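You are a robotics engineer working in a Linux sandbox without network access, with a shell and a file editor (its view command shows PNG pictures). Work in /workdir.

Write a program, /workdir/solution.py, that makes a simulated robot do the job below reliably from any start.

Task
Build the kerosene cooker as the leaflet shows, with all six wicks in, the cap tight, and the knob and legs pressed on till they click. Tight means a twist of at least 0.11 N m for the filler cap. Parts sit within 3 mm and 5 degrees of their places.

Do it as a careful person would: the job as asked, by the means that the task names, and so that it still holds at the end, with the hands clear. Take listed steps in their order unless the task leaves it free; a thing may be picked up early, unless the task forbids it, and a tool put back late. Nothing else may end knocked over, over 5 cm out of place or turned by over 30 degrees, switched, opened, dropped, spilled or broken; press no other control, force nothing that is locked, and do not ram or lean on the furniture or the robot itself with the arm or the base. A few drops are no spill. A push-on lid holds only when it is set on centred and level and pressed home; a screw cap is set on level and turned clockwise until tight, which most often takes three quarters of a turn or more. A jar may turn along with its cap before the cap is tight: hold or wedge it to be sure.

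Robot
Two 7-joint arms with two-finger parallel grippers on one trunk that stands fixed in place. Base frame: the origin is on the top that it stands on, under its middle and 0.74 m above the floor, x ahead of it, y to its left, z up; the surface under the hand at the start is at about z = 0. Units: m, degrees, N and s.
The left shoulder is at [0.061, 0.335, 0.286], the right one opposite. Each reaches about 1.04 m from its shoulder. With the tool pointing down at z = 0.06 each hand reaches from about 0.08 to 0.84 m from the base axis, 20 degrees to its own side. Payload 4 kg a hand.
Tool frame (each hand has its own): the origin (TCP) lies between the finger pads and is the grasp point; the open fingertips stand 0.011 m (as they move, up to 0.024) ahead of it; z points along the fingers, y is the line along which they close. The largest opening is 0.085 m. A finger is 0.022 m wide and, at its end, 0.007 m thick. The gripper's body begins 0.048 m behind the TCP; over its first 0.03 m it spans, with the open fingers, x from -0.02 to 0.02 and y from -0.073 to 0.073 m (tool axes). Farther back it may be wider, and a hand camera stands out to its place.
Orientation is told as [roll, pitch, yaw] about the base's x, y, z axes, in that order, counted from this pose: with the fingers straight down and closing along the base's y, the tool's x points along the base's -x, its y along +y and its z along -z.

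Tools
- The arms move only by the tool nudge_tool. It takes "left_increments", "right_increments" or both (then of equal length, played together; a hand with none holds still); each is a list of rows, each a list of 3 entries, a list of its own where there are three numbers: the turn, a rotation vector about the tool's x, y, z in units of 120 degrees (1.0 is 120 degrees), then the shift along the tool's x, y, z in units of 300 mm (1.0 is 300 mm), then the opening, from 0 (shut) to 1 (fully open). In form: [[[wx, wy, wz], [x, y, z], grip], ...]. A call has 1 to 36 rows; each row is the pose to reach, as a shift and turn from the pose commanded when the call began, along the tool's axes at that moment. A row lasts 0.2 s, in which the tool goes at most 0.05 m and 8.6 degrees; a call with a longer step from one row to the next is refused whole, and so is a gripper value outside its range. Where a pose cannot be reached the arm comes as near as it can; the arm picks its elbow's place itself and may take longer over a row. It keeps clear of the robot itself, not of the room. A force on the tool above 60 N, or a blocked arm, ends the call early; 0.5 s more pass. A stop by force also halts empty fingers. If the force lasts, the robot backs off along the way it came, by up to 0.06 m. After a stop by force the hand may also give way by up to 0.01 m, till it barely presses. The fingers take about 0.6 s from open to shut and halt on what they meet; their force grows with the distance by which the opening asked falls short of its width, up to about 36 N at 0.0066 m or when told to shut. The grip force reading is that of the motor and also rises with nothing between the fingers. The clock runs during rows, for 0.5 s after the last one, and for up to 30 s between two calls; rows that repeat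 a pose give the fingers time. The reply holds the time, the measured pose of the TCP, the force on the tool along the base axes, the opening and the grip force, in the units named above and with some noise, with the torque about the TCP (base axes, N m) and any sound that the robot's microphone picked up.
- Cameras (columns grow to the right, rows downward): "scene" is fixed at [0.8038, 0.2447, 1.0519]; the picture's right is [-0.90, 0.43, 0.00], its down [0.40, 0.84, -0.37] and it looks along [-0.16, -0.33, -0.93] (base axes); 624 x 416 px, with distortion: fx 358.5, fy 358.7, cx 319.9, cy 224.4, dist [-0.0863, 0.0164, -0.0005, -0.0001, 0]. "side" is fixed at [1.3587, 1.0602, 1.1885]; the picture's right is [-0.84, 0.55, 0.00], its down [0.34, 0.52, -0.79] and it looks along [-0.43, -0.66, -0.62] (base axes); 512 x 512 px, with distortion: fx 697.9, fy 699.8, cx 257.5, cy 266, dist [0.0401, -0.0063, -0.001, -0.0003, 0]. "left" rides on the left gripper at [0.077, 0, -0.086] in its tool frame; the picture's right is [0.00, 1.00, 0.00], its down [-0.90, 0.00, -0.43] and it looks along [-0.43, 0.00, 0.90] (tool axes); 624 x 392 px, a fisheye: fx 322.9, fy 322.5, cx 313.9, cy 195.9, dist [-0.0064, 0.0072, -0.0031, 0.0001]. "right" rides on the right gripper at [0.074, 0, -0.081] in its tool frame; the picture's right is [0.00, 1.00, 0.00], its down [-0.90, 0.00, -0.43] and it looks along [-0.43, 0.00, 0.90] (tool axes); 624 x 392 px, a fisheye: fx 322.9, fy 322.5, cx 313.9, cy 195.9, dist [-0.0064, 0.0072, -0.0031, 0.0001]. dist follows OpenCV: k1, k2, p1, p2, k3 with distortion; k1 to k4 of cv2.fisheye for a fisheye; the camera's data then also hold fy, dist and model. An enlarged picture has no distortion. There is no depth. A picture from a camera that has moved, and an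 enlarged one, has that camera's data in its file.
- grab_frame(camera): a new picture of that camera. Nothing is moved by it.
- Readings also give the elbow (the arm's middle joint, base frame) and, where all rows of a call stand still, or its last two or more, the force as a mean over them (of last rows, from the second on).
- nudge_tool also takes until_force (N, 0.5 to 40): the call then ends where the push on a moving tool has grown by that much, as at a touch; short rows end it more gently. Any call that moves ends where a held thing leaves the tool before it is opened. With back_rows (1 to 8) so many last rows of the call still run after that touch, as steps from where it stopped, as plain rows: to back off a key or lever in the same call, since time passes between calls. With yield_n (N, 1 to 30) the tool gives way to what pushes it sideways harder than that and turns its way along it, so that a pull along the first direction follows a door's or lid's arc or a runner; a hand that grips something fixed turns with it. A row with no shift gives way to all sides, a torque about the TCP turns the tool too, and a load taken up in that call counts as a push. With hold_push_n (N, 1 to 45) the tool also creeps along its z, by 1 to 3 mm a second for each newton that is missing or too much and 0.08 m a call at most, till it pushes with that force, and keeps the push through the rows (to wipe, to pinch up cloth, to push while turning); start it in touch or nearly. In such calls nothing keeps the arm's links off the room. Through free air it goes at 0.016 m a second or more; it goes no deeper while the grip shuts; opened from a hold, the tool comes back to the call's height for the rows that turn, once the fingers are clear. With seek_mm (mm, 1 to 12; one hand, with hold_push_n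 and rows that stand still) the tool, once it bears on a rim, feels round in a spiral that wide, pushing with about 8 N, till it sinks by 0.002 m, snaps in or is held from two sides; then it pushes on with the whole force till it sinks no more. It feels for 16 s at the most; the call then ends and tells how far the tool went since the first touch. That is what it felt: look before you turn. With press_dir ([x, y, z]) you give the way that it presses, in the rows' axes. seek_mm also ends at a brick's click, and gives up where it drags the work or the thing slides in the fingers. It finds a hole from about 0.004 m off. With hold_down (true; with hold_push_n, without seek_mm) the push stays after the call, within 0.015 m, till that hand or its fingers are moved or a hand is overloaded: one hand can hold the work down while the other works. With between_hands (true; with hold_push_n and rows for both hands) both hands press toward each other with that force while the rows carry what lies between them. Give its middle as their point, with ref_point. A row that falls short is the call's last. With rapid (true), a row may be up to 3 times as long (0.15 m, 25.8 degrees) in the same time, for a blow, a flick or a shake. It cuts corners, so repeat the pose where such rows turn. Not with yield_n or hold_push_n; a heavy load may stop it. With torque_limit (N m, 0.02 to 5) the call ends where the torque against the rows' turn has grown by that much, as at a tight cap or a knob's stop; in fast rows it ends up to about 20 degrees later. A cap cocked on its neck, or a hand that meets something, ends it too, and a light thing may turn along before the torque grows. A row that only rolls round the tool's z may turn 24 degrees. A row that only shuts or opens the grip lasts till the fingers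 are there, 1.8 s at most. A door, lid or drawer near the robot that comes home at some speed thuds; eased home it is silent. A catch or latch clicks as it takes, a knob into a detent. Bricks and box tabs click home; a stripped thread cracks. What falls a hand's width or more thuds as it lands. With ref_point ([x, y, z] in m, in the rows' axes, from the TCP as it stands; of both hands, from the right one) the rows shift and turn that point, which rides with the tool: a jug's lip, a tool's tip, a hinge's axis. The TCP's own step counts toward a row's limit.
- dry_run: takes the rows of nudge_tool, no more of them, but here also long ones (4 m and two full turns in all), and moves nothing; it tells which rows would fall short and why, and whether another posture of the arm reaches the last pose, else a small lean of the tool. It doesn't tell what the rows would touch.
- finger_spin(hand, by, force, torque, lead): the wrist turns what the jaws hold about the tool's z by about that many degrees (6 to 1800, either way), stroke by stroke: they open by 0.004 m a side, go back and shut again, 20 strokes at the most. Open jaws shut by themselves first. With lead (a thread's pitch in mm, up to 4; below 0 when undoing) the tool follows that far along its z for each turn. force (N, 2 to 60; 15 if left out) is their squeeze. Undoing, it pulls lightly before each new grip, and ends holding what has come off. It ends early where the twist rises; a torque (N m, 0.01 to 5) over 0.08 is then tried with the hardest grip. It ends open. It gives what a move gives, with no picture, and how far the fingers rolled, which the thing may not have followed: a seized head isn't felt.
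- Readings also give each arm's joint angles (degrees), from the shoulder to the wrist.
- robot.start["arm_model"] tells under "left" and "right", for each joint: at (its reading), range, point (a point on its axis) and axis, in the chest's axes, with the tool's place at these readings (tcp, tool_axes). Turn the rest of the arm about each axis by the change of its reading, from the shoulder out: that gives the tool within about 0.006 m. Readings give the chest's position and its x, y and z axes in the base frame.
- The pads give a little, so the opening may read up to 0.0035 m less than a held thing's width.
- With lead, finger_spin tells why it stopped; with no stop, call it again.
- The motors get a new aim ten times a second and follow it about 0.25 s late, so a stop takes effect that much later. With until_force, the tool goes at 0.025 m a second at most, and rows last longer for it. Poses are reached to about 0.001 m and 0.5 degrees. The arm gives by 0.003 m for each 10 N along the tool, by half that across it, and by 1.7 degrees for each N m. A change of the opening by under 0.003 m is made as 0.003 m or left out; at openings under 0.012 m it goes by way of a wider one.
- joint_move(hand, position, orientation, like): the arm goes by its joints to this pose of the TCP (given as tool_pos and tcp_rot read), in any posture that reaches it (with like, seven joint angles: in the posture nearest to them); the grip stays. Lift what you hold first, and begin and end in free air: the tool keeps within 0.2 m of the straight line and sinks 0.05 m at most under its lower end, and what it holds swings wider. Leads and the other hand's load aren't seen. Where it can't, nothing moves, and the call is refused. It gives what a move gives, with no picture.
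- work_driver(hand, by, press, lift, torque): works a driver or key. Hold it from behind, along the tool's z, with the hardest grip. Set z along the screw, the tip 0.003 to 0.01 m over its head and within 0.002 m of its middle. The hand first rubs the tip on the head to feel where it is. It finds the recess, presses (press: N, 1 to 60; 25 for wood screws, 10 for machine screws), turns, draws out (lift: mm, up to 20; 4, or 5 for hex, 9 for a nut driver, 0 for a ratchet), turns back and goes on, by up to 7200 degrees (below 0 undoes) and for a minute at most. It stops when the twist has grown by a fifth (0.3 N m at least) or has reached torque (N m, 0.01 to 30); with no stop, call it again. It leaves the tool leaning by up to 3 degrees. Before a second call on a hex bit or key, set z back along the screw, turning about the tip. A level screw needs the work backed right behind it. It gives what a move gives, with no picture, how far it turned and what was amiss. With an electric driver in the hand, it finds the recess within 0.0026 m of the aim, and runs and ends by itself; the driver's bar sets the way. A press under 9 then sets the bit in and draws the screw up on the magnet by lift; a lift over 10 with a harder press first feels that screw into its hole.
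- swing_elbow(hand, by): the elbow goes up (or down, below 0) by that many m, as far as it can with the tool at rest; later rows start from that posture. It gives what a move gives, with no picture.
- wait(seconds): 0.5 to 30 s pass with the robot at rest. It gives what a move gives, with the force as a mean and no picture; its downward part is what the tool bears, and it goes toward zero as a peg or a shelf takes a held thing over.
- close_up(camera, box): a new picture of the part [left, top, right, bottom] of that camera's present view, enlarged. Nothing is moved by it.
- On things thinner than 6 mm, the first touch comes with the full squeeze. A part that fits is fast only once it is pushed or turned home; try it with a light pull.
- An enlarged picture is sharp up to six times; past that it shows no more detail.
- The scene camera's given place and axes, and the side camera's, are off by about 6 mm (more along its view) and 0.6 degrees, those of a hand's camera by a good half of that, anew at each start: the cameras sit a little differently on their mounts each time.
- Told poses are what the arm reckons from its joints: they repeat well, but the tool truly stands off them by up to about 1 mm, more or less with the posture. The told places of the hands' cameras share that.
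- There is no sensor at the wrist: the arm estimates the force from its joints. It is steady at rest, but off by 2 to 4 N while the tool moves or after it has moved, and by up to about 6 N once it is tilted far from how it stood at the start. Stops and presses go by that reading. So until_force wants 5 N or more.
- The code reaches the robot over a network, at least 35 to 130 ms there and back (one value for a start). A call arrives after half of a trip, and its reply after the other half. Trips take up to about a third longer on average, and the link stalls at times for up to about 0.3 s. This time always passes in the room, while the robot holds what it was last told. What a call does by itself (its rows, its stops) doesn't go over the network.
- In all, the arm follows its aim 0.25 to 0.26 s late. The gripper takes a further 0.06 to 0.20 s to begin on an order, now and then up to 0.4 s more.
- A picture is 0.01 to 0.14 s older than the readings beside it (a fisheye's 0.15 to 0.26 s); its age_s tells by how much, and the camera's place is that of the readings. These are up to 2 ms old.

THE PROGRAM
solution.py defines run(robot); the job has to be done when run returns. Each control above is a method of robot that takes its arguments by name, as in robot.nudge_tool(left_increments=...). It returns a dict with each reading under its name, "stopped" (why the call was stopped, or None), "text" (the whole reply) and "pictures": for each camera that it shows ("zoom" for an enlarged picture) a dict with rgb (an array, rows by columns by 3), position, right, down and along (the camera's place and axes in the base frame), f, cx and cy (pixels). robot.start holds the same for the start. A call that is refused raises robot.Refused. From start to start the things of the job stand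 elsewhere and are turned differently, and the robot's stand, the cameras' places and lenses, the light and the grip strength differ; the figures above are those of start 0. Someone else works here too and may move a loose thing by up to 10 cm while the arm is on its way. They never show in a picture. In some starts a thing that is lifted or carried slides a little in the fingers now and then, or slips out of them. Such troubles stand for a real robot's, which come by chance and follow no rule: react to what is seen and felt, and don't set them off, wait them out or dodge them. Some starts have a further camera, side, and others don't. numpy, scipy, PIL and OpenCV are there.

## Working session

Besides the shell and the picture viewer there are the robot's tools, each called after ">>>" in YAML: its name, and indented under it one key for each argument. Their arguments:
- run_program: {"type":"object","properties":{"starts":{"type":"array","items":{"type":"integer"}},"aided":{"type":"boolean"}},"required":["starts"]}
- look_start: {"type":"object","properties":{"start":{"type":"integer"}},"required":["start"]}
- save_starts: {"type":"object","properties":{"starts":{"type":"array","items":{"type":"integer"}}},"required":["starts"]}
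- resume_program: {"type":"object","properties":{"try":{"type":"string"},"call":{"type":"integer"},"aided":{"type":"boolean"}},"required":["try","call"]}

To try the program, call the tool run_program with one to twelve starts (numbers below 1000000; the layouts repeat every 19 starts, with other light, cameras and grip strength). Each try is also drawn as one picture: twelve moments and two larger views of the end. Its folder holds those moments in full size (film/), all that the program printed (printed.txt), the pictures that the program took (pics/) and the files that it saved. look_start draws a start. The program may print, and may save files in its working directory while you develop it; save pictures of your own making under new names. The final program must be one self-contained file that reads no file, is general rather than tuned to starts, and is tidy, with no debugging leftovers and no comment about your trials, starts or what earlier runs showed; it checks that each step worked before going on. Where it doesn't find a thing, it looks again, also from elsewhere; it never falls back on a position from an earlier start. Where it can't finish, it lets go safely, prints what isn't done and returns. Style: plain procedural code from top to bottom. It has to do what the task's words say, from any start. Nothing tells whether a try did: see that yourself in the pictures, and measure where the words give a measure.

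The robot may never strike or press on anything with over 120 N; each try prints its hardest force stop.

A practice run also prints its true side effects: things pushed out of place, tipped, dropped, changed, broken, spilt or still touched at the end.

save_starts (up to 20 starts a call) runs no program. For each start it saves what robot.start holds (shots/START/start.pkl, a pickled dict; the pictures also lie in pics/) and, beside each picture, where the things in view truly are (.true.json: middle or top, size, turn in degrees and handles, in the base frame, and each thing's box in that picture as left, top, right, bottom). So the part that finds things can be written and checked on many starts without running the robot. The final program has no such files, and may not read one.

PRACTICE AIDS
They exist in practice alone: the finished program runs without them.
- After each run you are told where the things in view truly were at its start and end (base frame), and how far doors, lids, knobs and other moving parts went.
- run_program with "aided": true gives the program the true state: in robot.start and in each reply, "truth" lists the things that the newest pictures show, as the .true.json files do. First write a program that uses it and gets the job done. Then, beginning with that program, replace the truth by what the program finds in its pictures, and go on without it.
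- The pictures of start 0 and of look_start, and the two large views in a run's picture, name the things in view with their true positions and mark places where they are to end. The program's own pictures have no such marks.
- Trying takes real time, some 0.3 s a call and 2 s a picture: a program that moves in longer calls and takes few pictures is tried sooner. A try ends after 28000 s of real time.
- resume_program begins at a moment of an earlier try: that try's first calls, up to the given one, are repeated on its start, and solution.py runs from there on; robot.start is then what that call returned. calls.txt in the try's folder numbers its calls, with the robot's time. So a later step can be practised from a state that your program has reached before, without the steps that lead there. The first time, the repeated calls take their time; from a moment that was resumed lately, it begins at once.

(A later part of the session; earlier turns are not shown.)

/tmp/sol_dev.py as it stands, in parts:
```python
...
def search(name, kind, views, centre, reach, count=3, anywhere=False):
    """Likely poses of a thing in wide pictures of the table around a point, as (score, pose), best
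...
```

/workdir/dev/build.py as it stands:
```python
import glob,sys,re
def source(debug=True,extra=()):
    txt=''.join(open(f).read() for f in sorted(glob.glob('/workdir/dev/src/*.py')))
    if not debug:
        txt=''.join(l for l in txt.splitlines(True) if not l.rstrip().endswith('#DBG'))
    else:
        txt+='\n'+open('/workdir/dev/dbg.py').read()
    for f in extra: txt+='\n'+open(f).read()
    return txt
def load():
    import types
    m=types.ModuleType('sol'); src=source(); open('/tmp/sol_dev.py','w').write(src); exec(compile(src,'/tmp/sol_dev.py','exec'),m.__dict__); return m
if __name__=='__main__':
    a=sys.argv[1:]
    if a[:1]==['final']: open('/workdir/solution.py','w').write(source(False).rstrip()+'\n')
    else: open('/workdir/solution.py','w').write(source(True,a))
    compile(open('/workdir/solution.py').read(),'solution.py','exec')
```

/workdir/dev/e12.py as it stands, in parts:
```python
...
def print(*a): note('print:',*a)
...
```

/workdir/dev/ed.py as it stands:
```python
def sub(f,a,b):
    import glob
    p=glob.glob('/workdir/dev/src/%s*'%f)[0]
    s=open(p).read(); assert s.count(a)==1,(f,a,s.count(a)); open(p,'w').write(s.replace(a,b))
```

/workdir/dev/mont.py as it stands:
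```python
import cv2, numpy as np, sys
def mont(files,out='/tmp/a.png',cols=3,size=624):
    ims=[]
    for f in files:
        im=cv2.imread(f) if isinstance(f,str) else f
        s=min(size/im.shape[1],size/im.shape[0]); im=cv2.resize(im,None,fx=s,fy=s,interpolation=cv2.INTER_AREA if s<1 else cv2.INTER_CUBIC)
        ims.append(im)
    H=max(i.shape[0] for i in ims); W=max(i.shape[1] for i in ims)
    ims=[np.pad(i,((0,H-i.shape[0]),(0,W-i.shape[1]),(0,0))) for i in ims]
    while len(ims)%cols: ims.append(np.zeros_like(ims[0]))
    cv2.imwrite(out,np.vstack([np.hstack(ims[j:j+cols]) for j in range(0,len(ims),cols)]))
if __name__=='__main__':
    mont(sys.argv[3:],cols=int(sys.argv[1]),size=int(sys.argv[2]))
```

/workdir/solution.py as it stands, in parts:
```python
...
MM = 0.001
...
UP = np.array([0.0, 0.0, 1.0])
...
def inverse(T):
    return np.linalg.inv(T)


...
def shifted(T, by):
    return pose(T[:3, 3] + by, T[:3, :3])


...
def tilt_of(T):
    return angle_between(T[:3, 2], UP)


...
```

```bash
cd /workdir/runs; awk '/^\[1[3-6][0-9] /' 028_start21/notes.txt | cut -c1-170; awk '$1>=144' 028_start21/trace.txt | cut -c1-220; echo; awk '/^\[(4[3-9]|5[0-9]|6[0-9]) /' 028_start24/notes.txt | cut -c1-170; cat /workdir/dev/show.py
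```

```text
[132 t410 r1428 v36] gripped 7.5 31.2 [-0.2  0.1  0.3]
[133 t412 r1433 v36] DROP wick 1 8 19 [595.8 198.9 31.9] tilt 0.1 hd 62 yaw 47.3
[136 t418 r1453 v36] print: the wick 1 slipped out of the fingers
[136 t418 r1453 v36] dropped wick 1 [575.0 140.6 113.4] tilt 0.3 hd 147 yaw 38.1
[136 t418 r1453 v36] print: the wick 1 is not where it was
[136 t418 r1453 v36] again: the wick 1 is not where it was
[140 t423 r1482 v38] find wick 1 0.627 [597.3 202.5 12.9] tilt 90.0 hd -99 yaw -98.6
[144 t441 r1533 v40] examine wick 1 0.685 0.639 [597.3 203.0 12.8] tilt 89.7 hd -98 yaw -98.4
[144 t441 r1533 v40] take wick 1 left lean 61 True cost 4.634
[146 t447 r1554 v41] second look wick 1 0.417 0.728 [591.2 163.4 12.8] tilt 89.7 hd 82 yaw 81.8
[146 t447 r1554 v41] look wick 1 0.686 [596.9 203.1 13.1] tilt 90.5 hd -98 yaw -98.2 [-0.4  0.1  0.3]
[149 t454 r1573 v41] gripped 0.0 24.8 [ 1.2 -1.3  2.6]
[151 t456 r1581 v41] print: the wick 1 is not where it was
[151 t456 r1581 v41] again: the wick 1 is not where it was
[155 t462 r1604 v43] find wick 1 0.584 [602.3 203.1 12.9] tilt 90.0 hd -95 yaw -94.4
[159 t472 r1635 v45] examine wick 1 0.701 0.622 [602.1 203.3 12.9] tilt 89.7 hd -94 yaw -94.4
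[159 t472 r1636 v45] take wick 1 left lean 50 True cost 4.02
[161 t480 r1658 v46] look wick 1 0.623 [599.5 163.7 12.9] tilt 90.3 hd 86 yaw 85.6 [ 0.5  0.3 -0.2]
[164 t486 r1675 v46] gripped 7.2 31.4 [ 0.5 -0.2 -0.2]
[165 t487 r1680 v46] print: the wick 1 slipped out of the fingers
[165 t487 r1680 v46] dropped wick 1 [599.7 163.4 38.1] tilt 90.3 hd 86 yaw 98.3
[165 t487 r1680 v46] print: the wick 1 is not where it was
[165 t487 r1680 v46] again: the wick 1 is not where it was
145 t447.1 nudge_tool left n17 {} p[591.  158.4  93.1] rot[-0.5, -28.7, 81.8] F[-0.2, -0.1, -0.8] M[0.11, -0.19, 0.05] w20.8 g0 j7 55 sw -1 []
147 t449.3 nudge_tool left n2 {} p[589.5 158.9  68. ] rot[0.3, -29.3, 81.5] F[0.0, -2.0, 1.3] M[0.07, -0.06, 0.15] w20.8 g0 j7 54 sw -2 []
148 t451.7 nudge_tool left n9 {'until_force': 10} p[591.4 158.6  37.1] rot[0.0, -29.5, 82.0] F[0.4, -1.7, 0.4] M[0.13, -0.05, 0.13] w20.8 g0 j7 52 sw -2 []
149 t453.5 nudge_tool left n4 {} p[591.7 157.6  39.4] rot[-0.2, -29.5, 82.1] F[1.3, -2.7, 3.3] M[0.08, 0.11, 0.13] w0.0 g25 j7 52 sw -2 []
150 t454.7 nudge_tool left n2 {} p[591.3 158.4  37.3] rot[-0.2, -29.5, 82.1] F[1.5, -2.1, 0.6] M[0.2, 0.17, 0.13] w20.8 g0 j7 52 sw -2 []
151 t456.3 nudge_tool left n5 {} p[591.3 159.5  92.3] rot[0.4, -28.8, 81.2] F[1.0, -1.9, -1.2] M[0.16, -0.04, 0.13] w20.8 g0 j7 55 sw -1 []
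152 t458.9 nudge_tool left n9 {} p[606.4 206.2 240.8] rot[-0.3, -0.2, 60.1] F[1.9, -2.6, 0.0] M[0.23, 0.27, 0.0] w20.8 g0 j7 100 sw 12 []
154 t461.5 nudge_tool left n9 {} p[593.7 327.  194.9] rot[0.3, 30.0, 90.0] F[-1.5, -2.7, -0.5] M[0.21, -0.1, 0.07] w20.8 g0 j7 107 sw 14 []
156 t468.4 nudge_tool left n12 {} p[595.9 177.3 155.9] rot[0.1, -14.9, 45.3] F[0.0, -1.2, -0.1] M[0.17, 0.03, 0.04] w20.8 g0 j7 95 sw 7 []
158 t472.3 nudge_tool left n15 {} p[569.9 300.4  90. ] rot[-0.4, 45.1, 104.7] F[-0.7, -2.6, 0.7] M[0.17, 0.03, 0.11] w20.8 g0 j7 119 sw 25 []
160 t480.2 nudge_tool left n27 {} p[602.7 209.9  90.5] rot[-0.4, -40.4, -94.3] F[-0.8, -2.5, 1.2] M[0.28, 0.03, -0.04] w20.8 g0 j7 -48 sw -7 []
162 t481.5 nudge_tool left n2 {} p[602.9 210.8  68.1] rot[0.2, -40.1, -94.2] F[0.8, -2.6, 0.6] M[0.2, 0.13, -0.15] w20.8 g0 j7 -45 sw -8 []
163 t484.1 nudge_tool left n10 {'until_force': 10} p[603.5 210.6  35.7] rot[0.1, -40.5, -94.2] F[-0.1, -2.6, 0.6] M[0.12, 0.11, -0.08] w20.8 g0 j7 -43 sw -7 []
164 t485.9 nudge_tool left n4 {} p[603.4 210.6  35.6] rot[0.1, -40.5, -94.2] F[-0.2, -2.7, 0.5] M[0.13, 0.11, -0.05] w7.2 g31 j7 -43 sw -7 []
165 t487.0 nudge_tool left n4 {} p[603.  210.3  60.8] rot[0.2, -40.5, -94.2] F[-0.6, -3.1, -0.3] M[0.21, 0.0, -0.12] w0.0 g25 j7 -45 sw -7 ['stopped in row 4 (left hand): the held thing left the tool; the commanded pose 
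166 t491.1 nudge_tool left n16 {} p[529.3  59.7 194.8] rot[0.3, 30.0, -119.8] F[-0.5, -2.0, -1.2] M[0.28, -0.2, 0.22] w0.0 g25 j7 -98 sw -27 []

[43 t138 r541 v15] find knob 0.385 [471.9 128.1 9.5] tilt 3.0 hd -45 yaw 32.2
[48 t175 r643 v17] examine knob 0.813 0.532 [472.2 127.5 10.2] tilt 1.6 hd 60 yaw 120.5
[48 t175 r643 v17] bore knob 1 0.001 0.87
[48 t175 r643 v17] take knob right lean 0 True cost 0.878
[51 t189 r688 v18] second look knob 0.524 0.411 [469.4 127.1 10.2] tilt 4.6 hd 17 yaw 12.2
[51 t189 r688 v18] print: the knob is not where it was
[51 t189 r688 v18] again: the knob is not where it was
[56 t206 r754 v20] find knob 0.407 [473.1 125.1 9.8] tilt 2.6 hd 86 yaw 89.3
[60 t227 r819 v22] examine knob 0.835 0.558 [472.1 126.9 11.4] tilt 1.3 hd 102 yaw 91.3
[60 t227 r819 v22] bore knob 1 0.001 0.878
[60 t227 r820 v22] take knob right lean 0 True cost 0.765
[65 t247 r876 v23] bore knob 1 0.012 0.9
[65 t247 r876 v23] look knob 0.588 [476.0 126.2 9.8] tilt 3.5 hd -174 yaw -33.4 [ 3.8 -0.7 -1.6]
[68 t253 r893 v23] gripped 22.8 35.5 [0.9 0.6 0.5]
import build,sys; globals().update(build.load().__dict__)
from mont import mont
# show.py RUN COLS SIZE v1 v2 ... : overlays the state noted at the NEXT view (suffix r = raw)
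V=load_views('/workdir/runs/'+sys.argv[1]); ims=[]
for a in sys.argv[4:]:
    i=int(a.rstrip('rn')); v=V[i]; n=V[min(i+1,len(V)-1)] if a.endswith('n') else v
    S.mount_error=v.mount_error; S.held={}
    items=[] if a.endswith('r') else [kT for k,kT in n.things.items() if k not in [h['name'] for h in v.held.values()]]+[(h['kind'],v.tool@n.held.get(k,h)['pose']) for k,h in v.held.items() if k==v.camera]
    im=overlay(v,items); cv2.putText(im,a,(5,20),0,.7,(0,0,255),2); ims.append(im)
mont(ims,cols=int(sys.argv[2]),size=int(sys.argv[3]))
```

```bash
cd /workdir/runs; python3 - <<'EOF'
import glob,re
for f in sorted(glob.glob('02*_start*/notes.txt')):
    L=open(f).read().split('\n')
    if '025_start21' in f: L=L[:1200]
    for i,l in enumerate(L):
        m=re.search(r'take (wick \d|leg \d) (\w+) lean (-?\d+) (\w+)',l)
        if m and (abs(int(m[3]))>40 or m[4]=='False'):
            out=[]
            for k in L[i+1:i+14]:
                if ' take ' in k: break
                k=k.split('] ',1)[-1]
                if k.startswith('gripped'): out.append(k)
                elif k.startswith('look '): out.append('look '+k.split()[3]+' z'+re.search(r'(-?[\d.]+)\] tilt (\S+)',k)[1]+' t'+re.search(r'tilt (\S+)',k)[1])
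                elif k.startswith('load'): out.append(k[:34])
                elif k.startswith(('dropped','DROP','again')): out.append(k[:7])
                elif k.startswith('seat'): out.append('seat')
            print(f[:11],l.split()[0],m[1],m[3],' | '.join(out)[:170])
EOF
```

```text
020_start0/ [321 leg 2 61 look 0.455 z15.0 t90.0 | gripped 12.0 35.9 [-0.4  0.  -0.4] | load 0.8 [-0.8 -1.3  0.3] 0.53 loo | seat
020_start10 [411 leg 3 90 again: 
020_start10 [425 leg 3 90 again: 
020_start10 [439 leg 3 90 look 0.479 z6.0 t90.0 | again: 
020_start10 [445 leg 3 90 look 0.46 z6.0 t89.9 | again: 
020_start12 [351 leg 3 90 look 0.756 z12.9 t52.8 | gripped 11.6 24.3 [-0.  -0.1  0.3] | load 0.62 [-0.1  0.5 -2.8] 2.137 l | again: 
020_start12 [364 leg 3 56 look 0.565 z14.9 t89.9 | again: 
020_start12 [366 leg 3 50 again: 
020_start12 [380 leg 3 56 look 0.609 z14.8 t89.8 | again: 
020_start12 [382 leg 3 50 again: 
020_start12 [393 leg 3 50 again: 
020_start12 [403 leg 3 56 again: 
020_start12 [413 leg 3 56 again: 
020_start12 [423 leg 3 56 again: 
020_start4/ [659 leg 2 61 look 0.697 z38.6 t101.3 | again: 
020_start4/ [662 leg 2 50 look 0.659 z38.9 t103.1 | gripped 12.0 39.8 [-0.7  0.2 -0.2] | load 0.225 [-0.2  0.8 -0.8] 1.743  | seat | seat | seat
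020_start4/ [699 leg 2 61 look 0.551 z6.0 t90.0 | gripped 12.0 39.7 [-0.6  0.5 -0.6] | load 0.841 [-1.3  0.5  0.3] 0.127  | seat
020_start4/ [752 leg 3 50 again: 
020_start4/ [762 leg 3 50 again: 
020_start4/ [772 leg 3 50 again: 
020_start4/ [782 leg 3 50 again: 
020_start4/ [792 leg 3 50 again: 
020_start4/ [802 leg 3 50 again: 
020_start4/ [812 leg 3 50 again: 
020_start4/ [822 leg 3 50 again: 
020_start4/ [832 leg 3 50 again: 
020_start8/ [291 leg 2 61 look 0.565 z17.3 t96.0 | gripped 11.7 36.7 [-0.1 -0.1 -0.8] | load 0.847 [ 2.3 -0.5  1.1] 1.146  | seat
022_start29 [296 leg 2 90 look 0.874 z15.2 t89.8 | gripped 11.6 28.3 [ 0.8 -0.1 -0. ] | load 0.75 [0.7 0.2 0.1] 0.451 loos | again: 
022_start29 [308 leg 2 56 look 0.789 z14.8 t89.9 | gripped 12.0 27.6 [-0.8 -0.2  0.6] | load 0.799 [-0.6  0.8  0.4] 0.87 l | seat
022_start36 [336 leg 1 61 look 0.723 z6.6 t90.3 | gripped 12.0 34.2 [ 0.3 -0.2 -0. ] | load 0.8 [ 0.  -0.3  0.7] 0.621 lo | seat
022_start37 [161 wick 5 50 look 0.8 z58.8 t89.7 | again: 
022_start37 [163 wick 5 50 look 0.616 z58.8 t90.0 | again: 
022_start37 [165 wick 5 50 look 0.611 z58.8 t89.9 | again: 
022_start37 [167 wick 5 50 look 0.617 z58.7 t89.9 | again: 
022_start37 [169 wick 5 50 look 0.607 z58.7 t90.0 | again: 
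022_start37 [171 wick 5 50 look 0.612 z58.9 t90.1 | again: 
022_start37 [173 wick 5 50 look 0.628 z58.7 t89.9 | again: 
022_start37 [175 wick 5 50 look 0.816 z58.8 t89.9 | again: 
022_start37 [177 wick 5 50 look 0.618 z58.9 t90.0 | again: 
023_start37 [161 wick 5 50 look 0.817 z59.2 t90.6 | gripped 7.7 27.8 [-0.8 -0.5 -0.2] | load 0.153 [ 0.6  0.9 -0.5] 1.375  | seat
024_start47 [314 leg 3 90 look 0.597 z6.0 t89.7 | gripped 11.6 38.7 [-0.5 -0.   0.2] | load 0.665 [ 1.3  0.5 -1.1] 1.2 lo | again: 
024_start47 [326 leg 3 56 look 0.71 z15.1 t90.1 | gripped 11.9 39.0 [ 0.7 -0.1  0. ] | load 0.408 [ 3.1 -0.1  1.8] 2.009  | seat
025_start19 [93 wick 1 -75 look 0.737 z4.1 t90.0 | gripped 7.7 26.7 [0.2 0.7 0. ] | load 0.457 [-1.2 -0.8 -0.1] 1.724  | again: 
025_start19 [105 wick 1 50 look 0.655 z12.6 t90.1 | gripped 7.7 26.8 [ 0.2  0.4 -0.5] | load 0.658 [-1.1 -0.2 -0.5] 1.21 l | seat
025_start19 [358 leg 1 -90 look 0.615 z15.5 t90.2 | gripped 11.5 26.9 [-0.  -0.1 -0.2] | load 0.591 [-1.6  0.2 -0.1] 0.078  | again: 
025_start19 [370 leg 1 50 look 0.703 z15.1 t90.0 | gripped 12.0 26.7 [ 0.2  0.6 -0.4] | load 0.746 [-3.4  0.5 -1.7] 2.041  | seat | seat | seat
025_start19 [411 leg 1 90 look 0.739 z6.6 t90.2 | gripped 12.0 27.0 [ 0.6  0.1 -0.4] | load 0.761 [ 1.6  1.3 -0.2] 0.639  | again: 
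025_start19 [423 leg 1 56 look 0.759 z15.1 t90.1 | gripped 12.0 27.0 [-0.1 -0.6 -0.1] | load 0.842 [-0.3 -0.3  0.3] 0.592  | seat | seat | seat
025_start19 [456 leg 1 56 look 0.621 z6.4 t89.9 | gripped 12.0 26.6 [-0.6 -0.2 -0.1] | load 0.753 [-0.3  0.9  0.2] 0.602  | seat
025_start22 [198 wick 3 75 look 0.734 z65.7 t103.3 | gripped 7.6 38.6 [-0.4 -0.5 -0.1] | load 0.726 [ 0.2  0.3 -0.9] 1.6 lo | again: 
025_start22 [210 wick 3 50 look 0.68 z3.6 t90.1 | gripped 7.2 38.6 [ 0.2 -0.1  0.2] | load 0.791 [0.1 0.3 0.1] 0.234 loo | seat
025_start25 [437 leg 3 -119 look 0.478 z5.8 t89.6 | gripped 11.5 22.6 [0.8 0.  0.9] | load 0.74 [ 1.   0.1 -0.2] 0.742 l | again: 
025_start25 [451 leg 3 50 look 0.777 z15.0 t90.0 | gripped 11.5 22.7 [-0.8 -0.  -0.7] | load 0.848 [-0.3 -0.2 -0. ] 0.271  | seat
025_start26 [127 wick 1 50 again: 
025_start26 [157 wick 1 0 again: 
025_start26 [167 wick 1 0 again: 
025_start26 [177 wick 1 0 again: 
025_start26 [187 wick 1 0 again: 
025_start26 [197 wick 1 0 again: 
025_start26 [207 wick 1 0 again: 
025_start26 [217 wick 1 0 again: 
025_start26 [227 wick 1 0 again: 
025_start26 [509 leg 2 105 look 0.691 z5.9 t89.7 | gripped 12.0 38.9 [-0.3 -0.4  0. ] | load 0.574 [-0.2  0.1  0.1] 1.068  | load 0.714 [-0.3  0.1  0. ] 0.162  | again: 
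025_start26 [525 leg 2 50 look 0.726 z15.2 t90.2 | gripped 12.0 38.8 [-0.3  0.  -0. ] | load 0.853 [-0.9 -0.6 -0.3] 0.335  | seat
025_start27 [409 leg 3 75 look 0.741 z6.5 t90.2 | gripped 12.2 38.9 [-0.2 -0.5 -0.2] | load 0.688 [-0.1 -0.4  0.7] 0.578  | again: 
025_start27 [421 leg 3 61 look 0.755 z14.8 t89.9 | gripped 12.2 38.6 [-0.5  0.5  0.2] | load 0.772 [-0.1  0.1  0.4] 0.374  | seat
028_start21 [144 wick 1 61 look 0.686 z13.1 t90.5 | gripped 0.0 24.8 [ 1.2 -1.3  2.6] | again: 
028_start21 [159 wick 1 50 look 0.623 z12.9 t90.3 | gripped 7.2 31.4 [ 0.5 -0.2 -0.2] | dropped | again: 
```

```bash
cd /workdir/dev; cat > /tmp/p.py <<'EOF'
from ed import sub
sub('80','''    pick = T @ inverse(expected) @ plan.pick
''','''    deeper = 0.8 * MM if kind == "wick" and 80 < tilt_of(T) < 100 else 0
    pick = shifted(T @ inverse(expected) @ plan.pick, -UP * deeper)
''')
EOF
PYTHONPATH=. python3 /tmp/p.py; python3 lint.py; python3 build.py final; cd ..; awk 'length>120{print FILENAME": "FNR": "length}' solution.py; grep -nE "note\(|trace\(|DBG|open\(|pickle|truth|keep_view|verbose" solution.py; grep -nE "#" solution.py | grep -v -- "-------"; wc -l solution.py; python3 -m pyflakes solution.py 2>&1 | head; cp solution.py final_029.py; rm -rf src_029_backup; cp -r dev/src src_029_backup; diff final_026.py final_029.py | grep -c '^[<>]'
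```

```text
undefined set()
2082 lines
2082 solution.py
python3.13: No module named pyflakes
156
```

>>> run_program:
  starts: [65,66,67,68,69,70,71,72,73,74,75,77]

```text
start 65: the program ran to its end; ended at 707 s after 285 calls; force stops 0; side effects: none; picture: runs/029_start65/film.png
truly, at the start (base frame, m): cooker tank middle [0.537, 0.039, 0.044], turned 90.0 degrees; wick middle [0.676, 0.22, 0.029], turned 83.0 degrees; wick middle [0.681, 0.26, 0.029], turned 83.0 degrees; wick middle [0.686, 0.299, 0.029], turned 83.0 degrees; wick middle [0.691, 0.339, 0.029], turned 83.0 degrees; wick middle [0.695, 0.379, 0.029], turned 83.0 degrees; wick middle [0.7, 0.418, 0.029], turned 83.0 degrees; small flame sleeve middle [0.703, -0.351, 0.042], turned -104.0 degrees; wide flame sleeve middle [0.55, -0.217, 0.047], turned 91.0 degrees; heat shield middle [0.54, -0.379, 0.059], turned -167.0 degrees; flame spreader middle [0.704, -0.254, 0.022], turned 34.0 degrees; pan ring middle [0.538, 0.289, 0.023], turned 53.0 degrees; filler cap middle [0.71, -0.166, 0.018], turned -165.0 degrees; wick knob middle [0.458, 0.479, 0.018], turned -146.0 degrees; cooker leg middle [0.449, -0.345, 0.07], turned 91.0 degrees; cooker leg middle [0.448, -0.275, 0.07], turned 91.0 degrees
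truly, at the end (base frame, m): cooker tank middle [0.535, 0.035, 0.044], turned 89.0 degrees; wick middle [0.564, 0.017, 0.087], turned 67.0 degrees; wick middle [0.534, 0.001, 0.087], turned 67.0 degrees; wick middle [0.505, 0.019, 0.087], turned 67.0 degrees; wick middle [0.506, 0.053, 0.087], turned 52.0 degrees; wick middle [0.536, 0.069, 0.087], turned 68.0 degrees; wick middle [0.564, 0.052, 0.087], turned 69.0 degrees; small flame sleeve middle [0.534, 0.035, 0.1], turned -78.0 degrees; wide flame sleeve middle [0.535, 0.035, 0.099], turned 104.0 degrees; heat shield middle [0.535, 0.035, 0.105], turned -90.0 degrees; flame spreader middle [0.535, 0.035, 0.138], turned 48.0 degrees; pan ring middle [0.526, 0.035, 0.177], turned 89.0 degrees; filler cap middle [0.619, 0.033, 0.066], turned -117.0 degrees; wick knob middle [0.494, 0.11, 0.07], turned 138.0 degrees; cooker leg middle [0.575, -0.04, 0.116], turned 60.0 degrees; cooker leg middle [0.45, 0.037, 0.116], turned 164.0 degrees
the cooker is built

start 66: the program ran to its end; ended at 832 s after 329 calls; force stops 0; side effects: none; picture: runs/029_start66/film.png
truly, at the start (base frame, m): cooker tank middle [0.476, -0.005, 0.044], turned 98.0 degrees; wick middle [0.619, 0.194, 0.029], turned 83.0 degrees; wick middle [0.623, 0.234, 0.029], turned 83.0 degrees; wick middle [0.628, 0.274, 0.029], turned 83.0 degrees; wick middle [0.633, 0.314, 0.029], turned 83.0 degrees; wick middle [0.637, 0.353, 0.029], turned 83.0 degrees; wick middle [0.642, 0.393, 0.029], turned 83.0 degrees; small flame sleeve middle [0.632, -0.427, 0.042], turned -148.0 degrees; wide flame sleeve middle [0.502, -0.241, 0.047], turned 94.0 degrees; heat shield middle [0.506, -0.389, 0.059], turned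 94.0 degrees; flame spreader middle [0.624, -0.261, 0.022], turned -140.0 degrees; pan ring middle [0.401, 0.392, 0.023], turned -146.0 degrees; filler cap middle [0.406, -0.133, 0.009], turned 151.0 degrees; wick knob middle [0.602, 0.428, 0.018], turned -138.0 degrees; cooker leg middle [0.406, -0.397, 0.07], turned 94.0 degrees; cooker leg middle [0.402, -0.327, 0.07], turned 94.0 degrees
truly, at the end (base frame, m): cooker tank middle [0.475, -0.003, 0.044], turned 99.0 degrees; wick middle [0.507, -0.015, 0.087], turned 62.0 degrees; wick middle [0.48, -0.036, 0.087], turned 48.0 degrees; wick middle [0.449, -0.025, 0.087], turned 48.0 degrees; wick middle [0.443, 0.009, 0.087], turned 47.0 degrees; wick middle [0.47, 0.031, 0.087], turned 47.0 degrees; wick middle [0.501, 0.019, 0.087], turned 16.0 degrees; small flame sleeve middle [0.475, -0.002, 0.1], turned -133.0 degrees; wide flame sleeve middle [0.474, -0.002, 0.099], turned 117.0 degrees; heat shield middle [0.475, -0.003, 0.105], turned -177.0 degrees; flame spreader middle [0.475, -0.003, 0.138], turned -123.0 degrees; pan ring middle [0.481, -0.01, 0.177], turned -141.0 degrees; filler cap middle [0.558, 0.011, 0.066], turned 117.0 degrees; wick knob middle [0.421, 0.063, 0.07], turned 177.0 degrees; cooker leg middle [0.529, -0.069, 0.116], turned -174.0 degrees; cooker leg middle [0.391, -0.016, 0.116], turned 163.0 degrees
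the cap has been set down anew
the cap has been set down anew
the leg 3 slipped out of the fingers
the leg 3 is not where it was
the cooker is built

start 67: the program ran to its end; ended at 763 s after 315 calls; force stops 0; side effects: none; picture: runs/029_start67/film.png
truly, at the start (base frame, m): cooker tank middle [0.552, 0.049, 0.044], turned -8.0 degrees; wick middle [0.625, 0.23, 0.029], turned 90.0 degrees; wick middle [0.625, 0.27, 0.029], turned 90.0 degrees; wick middle [0.625, 0.31, 0.029], turned 90.0 degrees; wick middle [0.625, 0.35, 0.029], turned 90.0 degrees; wick middle [0.625, 0.39, 0.029], turned 90.0 degrees; wick middle [0.625, 0.43, 0.029], turned 90.0 degrees; small flame sleeve middle [0.603, -0.368, 0.042], turned 82.0 degrees; wide flame sleeve middle [0.512, -0.178, 0.047], turned 82.0 degrees; heat shield middle [0.485, -0.324, 0.059], turned 82.0 degrees; flame spreader middle [0.61, -0.293, 0.022], turned -176.0 degrees; pan ring middle [0.498, 0.46, 0.023], turned -161.0 degrees; filler cap middle [0.658, -0.191, 0.018], turned -137.0 degrees; wick knob middle [0.684, 0.387, 0.011], turned 88.0 degrees; cooker leg middle [0.386, -0.312, 0.07], turned 82.0 degrees; cooker leg middle [0.396, -0.243, 0.07], turned 82.0 degrees
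truly, at the end (base frame, m): cooker tank middle [0.549, 0.047, 0.044], turned -9.0 degrees; wick middle [0.562, 0.015, 0.087], turned 52.0 degrees; wick middle [0.582, 0.042, 0.087], turned 51.0 degrees; wick middle [0.57, 0.074, 0.087], turned 51.0 degrees; wick middle [0.536, 0.079, 0.087], turned 51.0 degrees; wick middle [0.516, 0.053, 0.087], turned 36.0 degrees; wick middle [0.528, 0.021, 0.087], turned 21.0 degrees; small flame sleeve middle [0.549, 0.047, 0.1], turned 129.0 degrees; wide flame sleeve middle [0.55, 0.047, 0.099], turned 59.0 degrees; heat shield middle [0.548, 0.046, 0.105], turned 143.0 degrees; flame spreader middle [0.549, 0.047, 0.138], turned -122.0 degrees; pan ring middle [0.54, 0.044, 0.177], turned 111.0 degrees; filler cap middle [0.536, -0.036, 0.066], turned -92.0 degrees; wick knob middle [0.629, 0.077, 0.07], turned 92.0 degrees; cooker leg middle [0.615, -0.007, 0.116], turned 29.0 degrees; cooker leg middle [0.563, 0.131, 0.116], turned 163.0 degrees
the knob has been set down anew
the knob has been set down anew
the cooker is built

start 68: the program ran to its end; ended at 702 s after 290 calls; force stops 0; side effects: none; picture: runs/029_start68/film.png
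truly, at the start (base frame, m): cooker tank middle [0.574, 0.034, 0.044], turned 90.0 degrees; wick middle [0.675, 0.228, 0.029], turned 92.0 degrees; wick middle [0.673, 0.268, 0.029], turned 92.0 degrees; wick middle [0.671, 0.308, 0.029], turned 92.0 degrees; wick middle [0.67, 0.348, 0.029], turned 92.0 degrees; wick middle [0.668, 0.388, 0.029], turned 92.0 degrees; wick middle [0.667, 0.428, 0.029], turned 92.0 degrees; small flame sleeve middle [0.682, -0.39, 0.042], turned -24.0 degrees; wide flame sleeve middle [0.528, -0.169, 0.047], turned -103.0 degrees; heat shield middle [0.548, -0.385, 0.059], turned 71.0 degrees; flame spreader middle [0.694, -0.248, 0.022], turned 56.0 degrees; pan ring middle [0.532, 0.264, 0.023], turned 104.0 degrees; filler cap middle [0.68, -0.155, 0.018], turned -102.0 degrees; wick knob middle [0.539, 0.474, 0.013], turned 162.0 degrees; cooker leg middle [0.447, -0.338, 0.07], turned 91.0 degrees; cooker leg middle [0.445, -0.268, 0.07], turned 91.0 degrees
truly, at the end (base frame, m): cooker tank middle [0.571, 0.036, 0.044], turned 91.0 degrees; wick middle [0.601, 0.019, 0.087], turned 78.0 degrees; wick middle [0.572, 0.001, 0.087], turned 78.0 degrees; wick middle [0.542, 0.018, 0.087], turned 79.0 degrees; wick middle [0.541, 0.052, 0.087], turned 78.0 degrees; wick middle [0.57, 0.07, 0.087], turned 78.0 degrees; wick middle [0.599, 0.053, 0.087], turned 79.0 degrees; small flame sleeve middle [0.571, 0.036, 0.1], turned 38.0 degrees; wide flame sleeve middle [0.571, 0.036, 0.099], turned -120.0 degrees; heat shield middle [0.57, 0.036, 0.105], turned 144.0 degrees; flame spreader middle [0.571, 0.036, 0.138], turned 107.0 degrees; pan ring middle [0.562, 0.035, 0.177], turned 91.0 degrees; filler cap middle [0.655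, 0.037, 0.066], turned -108.0 degrees; wick knob middle [0.527, 0.108, 0.07], turned 64.0 degrees; cooker leg middle [0.614, -0.037, 0.116], turned 48.0 degrees; cooker leg middle [0.486, 0.034, 0.116], turned 153.0 degrees
the knob lies otherwise than planned
the cooker is built

start 69: the program ran to its end; ended at 683 s after 291 calls; force stops 0; side effects: none; picture: runs/029_start69/film.png
truly, at the start (base frame, m): cooker tank middle [0.502, -0.024, 0.044], turned 92.0 degrees; wick middle [0.649, 0.193, 0.029], turned 91.0 degrees; wick middle [0.648, 0.233, 0.029], turned 91.0 degrees; wick middle [0.647, 0.273, 0.029], turned 91.0 degrees; wick middle [0.646, 0.313, 0.029], turned 91.0 degrees; wick middle [0.645, 0.353, 0.029], turned 91.0 degrees; wick middle [0.644, 0.393, 0.029], turned 91.0 degrees; small flame sleeve middle [0.616, -0.331, 0.042], turned 162.0 degrees; wide flame sleeve middle [0.494, -0.213, 0.047], turned 91.0 degrees; heat shield middle [0.599, -0.447, 0.057], turned 90.0 degrees; flame spreader middle [0.615, -0.238, 0.022], turned 126.0 degrees; pan ring middle [0.489, 0.231, 0.023], turned 118.0 degrees; filler cap middle [0.392, -0.18, 0.018], turned -40.0 degrees; wick knob middle [0.58, 0.428, 0.018], turned -15.0 degrees; cooker leg middle [0.39, -0.365, 0.07], turned 91.0 degrees; cooker leg middle [0.389, -0.295, 0.07], turned 91.0 degrees
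truly, at the end (base frame, m): cooker tank middle [0.501, -0.023, 0.044], turned 92.0 degrees; wick middle [0.53, -0.005, 0.087], turned 64.0 degrees; wick middle [0.499, 0.011, 0.087], turned 64.0 degrees; wick middle [0.471, -0.007, 0.087], turned 48.0 degrees; wick middle [0.472, -0.041, 0.087], turned 49.0 degrees; wick middle [0.502, -0.058, 0.087], turned 49.0 degrees; wick middle [0.531, -0.039, 0.087], turned 49.0 degrees; small flame sleeve middle [0.501, -0.023, 0.1], turned -159.0 degrees; wide flame sleeve middle [0.501, -0.022, 0.099], turned 115.0 degrees; heat shield middle [0.501, -0.023, 0.105], turned 172.0 degrees; flame spreader middle [0.501, -0.023, 0.138], turned 155.0 degrees; pan ring middle [0.492, -0.023, 0.177], turned 92.0 degrees; filler cap middle [0.585, -0.02, 0.066], turned -16.0 degrees; wick knob middle [0.456, 0.049, 0.07], turned -100.0 degrees; cooker leg middle [0.541, 0.052, 0.116], turned 63.0 degrees; cooker leg middle [0.416, -0.026, 0.116], turned 138.0 degrees
the shield is not where it was
the cooker is built

start 70: the program ran to its end; ended at 705 s after 294 calls; force stops 0; side effects: none; picture: runs/029_start70/film.png
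truly, at the start (base frame, m): cooker tank middle [0.515, -0.118, 0.044], turned 176.0 degrees; wick middle [0.674, 0.065, 0.029], turned 86.0 degrees; wick middle [0.677, 0.104, 0.029], turned 86.0 degrees; wick middle [0.68, 0.144, 0.029], turned 86.0 degrees; wick middle [0.683, 0.184, 0.029], turned 86.0 degrees; wick middle [0.685, 0.224, 0.029], turned 86.0 degrees; wick middle [0.688, 0.264, 0.029], turned 86.0 degrees; small flame sleeve middle [0.668, -0.477, 0.042], turned 3.0 degrees; wide flame sleeve middle [0.529, -0.32, 0.047], turned -61.0 degrees; heat shield middle [0.542, -0.468, 0.059], turned 90.0 degrees; flame spreader middle [0.72, -0.344, 0.019], turned -130.0 degrees; pan ring middle [0.576, 0.198, 0.023], turned 84.0 degrees; filler cap middle [0.646, -0.336, 0.018], turned -164.0 degrees; wick knob middle [0.685, 0.324, 0.011], turned 175.0 degrees; cooker leg middle [0.442, -0.47, 0.07], turned 90.0 degrees; cooker leg middle [0.442, -0.4, 0.07], turned 90.0 degrees
truly, at the end (base frame, m): cooker tank middle [0.514, -0.116, 0.044], turned 175.0 degrees; wick middle [0.533, -0.088, 0.087], turned 51.0 degrees; wick middle [0.548, -0.119, 0.087], turned 51.0 degrees; wick middle [0.528, -0.147, 0.087], turned 36.0 degrees; wick middle [0.495, -0.144, 0.087], turned 22.0 degrees; wick middle [0.48, -0.113, 0.087], turned 22.0 degrees; wick middle [0.5, -0.086, 0.087], turned 22.0 degrees; small flame sleeve middle [0.514, -0.116, 0.1], turned 19.0 degrees; wide flame sleeve middle [0.514, -0.116, 0.099], turned -66.0 degrees; heat shield middle [0.515, -0.117, 0.105], turned 103.0 degrees; flame spreader middle [0.514, -0.115, 0.138], turned -62.0 degrees; pan ring middle [0.506, -0.112, 0.177], turned 55.0 degrees; filler cap middle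 [0.521, -0.033, 0.066], turned -131.0 degrees; wick knob middle [0.437, -0.153, 0.07], turned -163.0 degrees; cooker leg middle [0.591, -0.08, 0.116], turned 115.0 degrees; cooker leg middle [0.507, -0.201, 0.116], turned 25.0 degrees
the knob has been set down anew
the cooker is built

start 71: the program ran to its end; ended at 723 s after 310 calls; force stops 0; side effects: none; picture: runs/029_start71/film.png
truly, at the start (base frame, m): cooker tank middle [0.487, -0.022, 0.044], turned -179.0 degrees; wick middle [0.637, 0.203, 0.029], turned 97.0 degrees; wick middle [0.632, 0.243, 0.029], turned 97.0 degrees; wick middle [0.626, 0.283, 0.029], turned 97.0 degrees; wick middle [0.621, 0.322, 0.029], turned 97.0 degrees; wick middle [0.616, 0.362, 0.029], turned 97.0 degrees; wick middle [0.611, 0.402, 0.029], turned 97.0 degrees; small flame sleeve middle [0.612, -0.422, 0.042], turned -87.0 degrees; wide flame sleeve middle [0.521, -0.245, 0.047], turned -158.0 degrees; heat shield middle [0.505, -0.388, 0.059], turned 94.0 degrees; flame spreader middle [0.641, -0.304, 0.022], turned -6.0 degrees; pan ring middle [0.457, 0.254, 0.023], turned 92.0 degrees; filler cap middle [0.383, -0.213, 0.018], turned -63.0 degrees; wick knob middle [0.67, 0.408, 0.012], turned -87.0 degrees; cooker leg middle [0.406, -0.397, 0.07], turned 94.0 degrees; cooker leg middle [0.401, -0.328, 0.07], turned 94.0 degrees
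truly, at the end (base frame, m): cooker tank middle [0.485, -0.02, 0.044], turned -179.0 degrees; wick middle [0.501, 0.009, 0.087], turned 53.0 degrees; wick middle [0.519, -0.019, 0.087], turned 53.0 degrees; wick middle [0.503, -0.05, 0.087], turned 38.0 degrees; wick middle [0.467, -0.05, 0.087], turned 23.0 degrees; wick middle [0.45, -0.02, 0.087], turned 23.0 degrees; wick middle [0.468, 0.01, 0.087], turned 22.0 degrees; small flame sleeve middle [0.485, -0.019, 0.1], turned -3.0 degrees; wide flame sleeve middle [0.484, -0.02, 0.099], turned -151.0 degrees; heat shield middle [0.485, -0.02, 0.105], turned 174.0 degrees; flame spreader middle [0.485, -0.02, 0.138], turned 45.0 degrees; pan ring middle [0.477, -0.016, 0.177], turned 61.0 degrees; filler cap middle [0.484, 0.064, 0.066], turned -27.0 degrees; wick knob middle [0.411, -0.063, 0.07], turned 34.0 degrees; cooker leg middle [0.558, 0.023, 0.116], turned 115.0 degrees; cooker leg middle [0.486, -0.105, 0.116], turned 35.0 degrees
the knob has been set down anew
the knob has been set down anew
the cooker is built

start 72: the program ran to its end; ended at 687 s after 282 calls; force stops 0; side effects: none; picture: runs/029_start72/film.png
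truly, at the start (base frame, m): cooker tank middle [0.53, -0.01, 0.044], turned 90.0 degrees; wick middle [0.675, 0.178, 0.029], turned 91.0 degrees; wick middle [0.675, 0.218, 0.029], turned 91.0 degrees; wick middle [0.674, 0.258, 0.029], turned 91.0 degrees; wick middle [0.674, 0.298, 0.029], turned 91.0 degrees; wick middle [0.673, 0.338, 0.029], turned 91.0 degrees; wick middle [0.673, 0.378, 0.029], turned 91.0 degrees; small flame sleeve middle [0.665, -0.435, 0.042], turned 118.0 degrees; wide flame sleeve middle [0.534, -0.218, 0.047], turned -126.0 degrees; heat shield middle [0.543, -0.389, 0.059], turned 94.0 degrees; flame spreader middle [0.713, -0.302, 0.02], turned 170.0 degrees; pan ring middle [0.501, 0.216, 0.023], turned -101.0 degrees; filler cap middle [0.65, -0.164, 0.014], turned 168.0 degrees; wick knob middle [0.5, 0.401, 0.018], turned -131.0 degrees; cooker leg middle [0.443, -0.398, 0.07], turned 94.0 degrees; cooker leg middle [0.438, -0.328, 0.07], turned 94.0 degrees
truly, at the end (base frame, m): cooker tank middle [0.53, -0.01, 0.044], turned 90.0 degrees; wick middle [0.559, -0.027, 0.087], turned 76.0 degrees; wick middle [0.53, -0.045, 0.087], turned 60.0 degrees; wick middle [0.501, -0.028, 0.087], turned 60.0 degrees; wick middle [0.5, 0.007, 0.087], turned 61.0 degrees; wick middle [0.53, 0.024, 0.087], turned 60.0 degrees; wick middle [0.559, 0.007, 0.087], turned 26.0 degrees; small flame sleeve middle [0.53, -0.011, 0.1], turned 168.0 degrees; wide flame sleeve middle [0.531, -0.01, 0.099], turned -112.0 degrees; heat shield middle [0.531, -0.011, 0.105], turned 172.0 degrees; flame spreader middle [0.531, -0.01, 0.138], turned -178.0 degrees; pan ring middle [0.535, -0.018, 0.177], turned -150.0 degrees; filler cap middle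 [0.614, -0.01, 0.066], turned 121.0 degrees; wick knob middle [0.488, 0.063, 0.07], turned 162.0 degrees; cooker leg middle [0.572, -0.084, 0.116], turned 64.0 degrees; cooker leg middle [0.445, -0.01, 0.116], turned 169.0 degrees
the cooker is built

start 73: the program ran to its end; ended at 435 s after 105 calls; force stops 0; side effects: wick raiser on the floor; picture: runs/029_start73/film.png
truly, at the start (base frame, m): cooker tank middle [0.566, -0.022, 0.044], turned -173.0 degrees; wick middle [0.62, 0.178, 0.029], turned 90.0 degrees; wick middle [0.62, 0.218, 0.029], turned 90.0 degrees; wick middle [0.62, 0.258, 0.029], turned 90.0 degrees; wick middle [0.62, 0.298, 0.029], turned 90.0 degrees; wick middle [0.62, 0.338, 0.029], turned 90.0 degrees; wick middle [0.62, 0.378, 0.029], turned 90.0 degrees; small flame sleeve middle [0.626, -0.409, 0.042], turned 94.0 degrees; wide flame sleeve middle [0.59, -0.221, 0.047], turned 4.0 degrees; heat shield middle [0.497, -0.364, 0.059], turned -83.0 degrees; flame spreader middle [0.62, -0.311, 0.022], turned 94.0 degrees; pan ring middle [0.47, 0.346, 0.023], turned -148.0 degrees; filler cap middle [0.36, -0.383, 0.014], turned -130.0 degrees; wick knob middle [0.67, 0.383, 0.009], turned -14.0 degrees; cooker leg middle [0.402, -0.398, 0.07], turned 94.0 degrees; cooker leg middle [0.397, -0.328, 0.07], turned 94.0 degrees
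truly, at the end (base frame, m): cooker tank middle [0.566, -0.022, 0.044], turned -173.0 degrees; wick middle [0.62, 0.178, 0.029], turned 90.0 degrees; wick middle [0.62, 0.218, 0.029], turned 90.0 degrees; wick middle [0.62, 0.258, 0.029], turned 90.0 degrees; wick middle [0.62, 0.298, 0.029], turned 90.0 degrees; wick middle [0.62, 0.338, 0.029], turned 90.0 degrees; wick middle [0.62, 0.378, 0.029], turned 90.0 degrees; small flame sleeve middle [0.626, -0.409, 0.042], turned 94.0 degrees; wide flame sleeve middle [0.59, -0.221, 0.047], turned 4.0 degrees; heat shield middle [0.497, -0.364, 0.059], turned -83.0 degrees; flame spreader middle [0.62, -0.311, 0.022], turned 94.0 degrees; pan ring middle [0.47, 0.346, 0.023], turned -148.0 degrees; filler cap middle [0.36, -0.383, 0.014], turned -130.0 degrees; wick knob middle [0.85, 0.39, -0.731], turned -162.0 degrees; cooker leg middle [0.402, -0.398, 0.07], turned 94.0 degrees; cooker leg middle [0.397, -0.328, 0.07], turned 94.0 degrees
the knob is not where it was
stopped: there is no way to grip the knob; not done: knob, cap, wick 1, wick 2, wick 3, wick 4, wick 5, wick 6, small sleeve, wide sleeve, spreader, shield, leg 1, leg 2, leg 3, ring

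start 74: the program ran to its end; ended at 973 s after 371 calls; force stops 0; side effects: none; picture: runs/029_start74/film.png
truly, at the start (base frame, m): cooker tank middle [0.494, 0.045, 0.044], turned 88.0 degrees; wick middle [0.611, 0.257, 0.029], turned 87.0 degrees; wick middle [0.613, 0.297, 0.029], turned 87.0 degrees; wick middle [0.615, 0.337, 0.029], turned 87.0 degrees; wick middle [0.617, 0.377, 0.029], turned 87.0 degrees; wick middle [0.619, 0.417, 0.029], turned 87.0 degrees; wick middle [0.621, 0.457, 0.029], turned 87.0 degrees; small flame sleeve middle [0.663, -0.413, 0.025], turned -169.0 degrees; wide flame sleeve middle [0.484, -0.14, 0.047], turned -5.0 degrees; heat shield middle [0.524, -0.311, 0.059], turned 97.0 degrees; flame spreader middle [0.645, -0.209, 0.022], turned -138.0 degrees; pan ring middle [0.461, 0.345, 0.023], turned 87.0 degrees; filler cap middle [0.381, -0.074, 0.009], turned -66.0 degrees; wick knob middle [0.429, 0.47, 0.018], turned 150.0 degrees; cooker leg middle [0.425, -0.325, 0.07], turned 97.0 degrees; cooker leg middle [0.416, -0.256, 0.07], turned 97.0 degrees
truly, at the end (base frame, m): cooker tank middle [0.493, 0.043, 0.044], turned 87.0 degrees; wick middle [0.522, 0.024, 0.087], turned 84.0 degrees; wick middle [0.491, 0.009, 0.087], turned 84.0 degrees; wick middle [0.463, 0.027, 0.087], turned 69.0 degrees; wick middle [0.465, 0.061, 0.087], turned 69.0 degrees; wick middle [0.495, 0.077, 0.087], turned 69.0 degrees; wick middle [0.523, 0.057, 0.087], turned 70.0 degrees; small flame sleeve middle [0.493, 0.043, 0.1], turned -22.0 degrees; wide flame sleeve middle [0.494, 0.043, 0.099], turned -6.0 degrees; heat shield middle [0.493, 0.043, 0.105], turned 159.0 degrees; flame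 spreader middle [0.494, 0.043, 0.138], turned -121.0 degrees; pan ring middle [0.484, 0.043, 0.177], turned 87.0 degrees; filler cap middle [0.577, 0.038, 0.066], turned -115.0 degrees; wick knob middle [0.455, 0.118, 0.07], turned 71.0 degrees; cooker leg middle [0.532, -0.033, 0.116], turned 64.0 degrees; cooker leg middle [0.408, 0.047, 0.116], turned 169.0 degrees
the cap has been set down anew
the cap has been set down anew
the small sleeve is not where it was
the small sleeve has been set down anew
the small sleeve has been set down anew
the cooker is built

start 75: the program ran to its end; ended at 767 s after 309 calls; force stops 0; side effects: none; picture: runs/029_start75/film.png
truly, at the start (base frame, m): cooker tank middle [0.556, 0.046, 0.044], turned -12.0 degrees; wick middle [0.667, 0.244, 0.029], turned 89.0 degrees; wick middle [0.668, 0.284, 0.029], turned 89.0 degrees; wick middle [0.669, 0.323, 0.029], turned 89.0 degrees; wick middle [0.67, 0.363, 0.029], turned 89.0 degrees; wick middle [0.671, 0.403, 0.029], turned 89.0 degrees; wick middle [0.672, 0.443, 0.029], turned 89.0 degrees; small flame sleeve middle [0.668, -0.426, 0.024], turned 179.0 degrees; wide flame sleeve middle [0.54, -0.161, 0.047], turned 88.0 degrees; heat shield middle [0.53, -0.309, 0.059], turned 88.0 degrees; flame spreader middle [0.675, -0.225, 0.022], turned -153.0 degrees; pan ring middle [0.495, 0.343, 0.023], turned -88.0 degrees; filler cap middle [0.7, -0.12, 0.018], turned -117.0 degrees; wick knob middle [0.639, 0.323, 0.018], turned 102.0 degrees; cooker leg middle [0.43, -0.308, 0.07], turned 88.0 degrees; cooker leg middle [0.432, -0.238, 0.07], turned 88.0 degrees
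truly, at the end (base frame, m): cooker tank middle [0.551, 0.042, 0.044], turned -15.0 degrees; wick middle [0.56, 0.009, 0.087], turned 47.0 degrees; wick middle [0.585, 0.032, 0.087], turned 44.0 degrees; wick middle [0.576, 0.065, 0.087], turned 44.0 degrees; wick middle [0.543, 0.075, 0.087], turned 44.0 degrees; wick middle [0.519, 0.05, 0.087], turned 29.0 degrees; wick middle [0.527, 0.017, 0.087], turned 16.0 degrees; small flame sleeve middle [0.552, 0.042, 0.1], turned -143.0 degrees; wide flame sleeve middle [0.551, 0.041, 0.099], turned 86.0 degrees; heat shield middle [0.552, 0.041, 0.105], turned 131.0 degrees; flame spreader middle [0.552, 0.042, 0.138], turned -104.0 degrees; pan ring middle [0.557, 0.035, 0.177], turned -135.0 degrees; filler cap middle [0.53, -0.04, 0.066], turned -119.0 degrees; wick knob middle [0.633, 0.064, 0.07], turned 96.0 degrees; cooker leg middle [0.612, -0.018, 0.116], turned 29.0 degrees; cooker leg middle [0.573, 0.124, 0.116], turned 89.0 degrees
the small sleeve slipped out of the fingers
the small sleeve is not where it was
the shield slipped out of the fingers
the shield is not where it was
the cooker is built

start 77: the program ran to its end; ended at 742 s after 295 calls; force stops 0; side effects: none; picture: runs/029_start77/film.png
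truly, at the start (base frame, m): cooker tank middle [0.54, 0.027, 0.044], turned 139.0 degrees; wick middle [0.458, 0.263, 0.029], turned 144.0 degrees; wick middle [0.426, 0.286, 0.029], turned 144.0 degrees; wick middle [0.393, 0.31, 0.029], turned 144.0 degrees; wick middle [0.361, 0.333, 0.029], turned 144.0 degrees; wick middle [0.328, 0.356, 0.029], turned 144.0 degrees; wick middle [0.296, 0.38, 0.029], turned 144.0 degrees; small flame sleeve middle [0.865, -0.166, 0.042], turned 29.0 degrees; wide flame sleeve middle [0.625, -0.159, 0.047], turned 112.0 degrees; heat shield middle [0.8, -0.294, 0.059], turned 123.0 degrees; flame spreader middle [0.819, -0.088, 0.02], turned 8.0 degrees; pan ring middle [0.303, 0.185, 0.023], turned 144.0 degrees; filler cap middle [0.684, -0.047, 0.018], turned 51.0 degrees; wick knob middle [0.119, 0.182, 0.018], turned -124.0 degrees; cooker leg middle [0.68, -0.338, 0.07], turned 135.0 degrees; cooker leg middle [0.631, -0.289, 0.07], turned 135.0 degrees
truly, at the end (base frame, m): cooker tank middle [0.539, 0.026, 0.044], turned 139.0 degrees; wick middle [0.544, 0.059, 0.087], turned 164.0 degrees; wick middle [0.514, 0.048, 0.087], turned 148.0 degrees; wick middle [0.506, 0.015, 0.087], turned 148.0 degrees; wick middle [0.532, -0.007, 0.087], turned 120.0 degrees; wick middle [0.565, 0.004, 0.087], turned 89.0 degrees; wick middle [0.57, 0.038, 0.087], turned 89.0 degrees; small flame sleeve middle [0.539, 0.026, 0.1], turned 73.0 degrees; wide flame sleeve middle [0.539, 0.027, 0.099], turned 110.0 degrees; heat shield middle [0.539, 0.026, 0.105], turned -157.0 degrees; flame spreader middle [0.539, 0.027, 0.138], turned 61.0 degrees; pan ring middle [0.533, 0.019, 0.177], turned 140.0 degrees; filler cap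 middle [0.593, 0.09, 0.066], turned 75.0 degrees; wick knob middle [0.455, 0.042, 0.07], turned -180.0 degrees; cooker leg middle [0.511, 0.107, 0.116], turned 138.0 degrees; cooker leg middle [0.483, -0.038, 0.116], turned 171.0 degrees
the knob lies otherwise than planned
the knob lies otherwise than planned
the cooker is built
```

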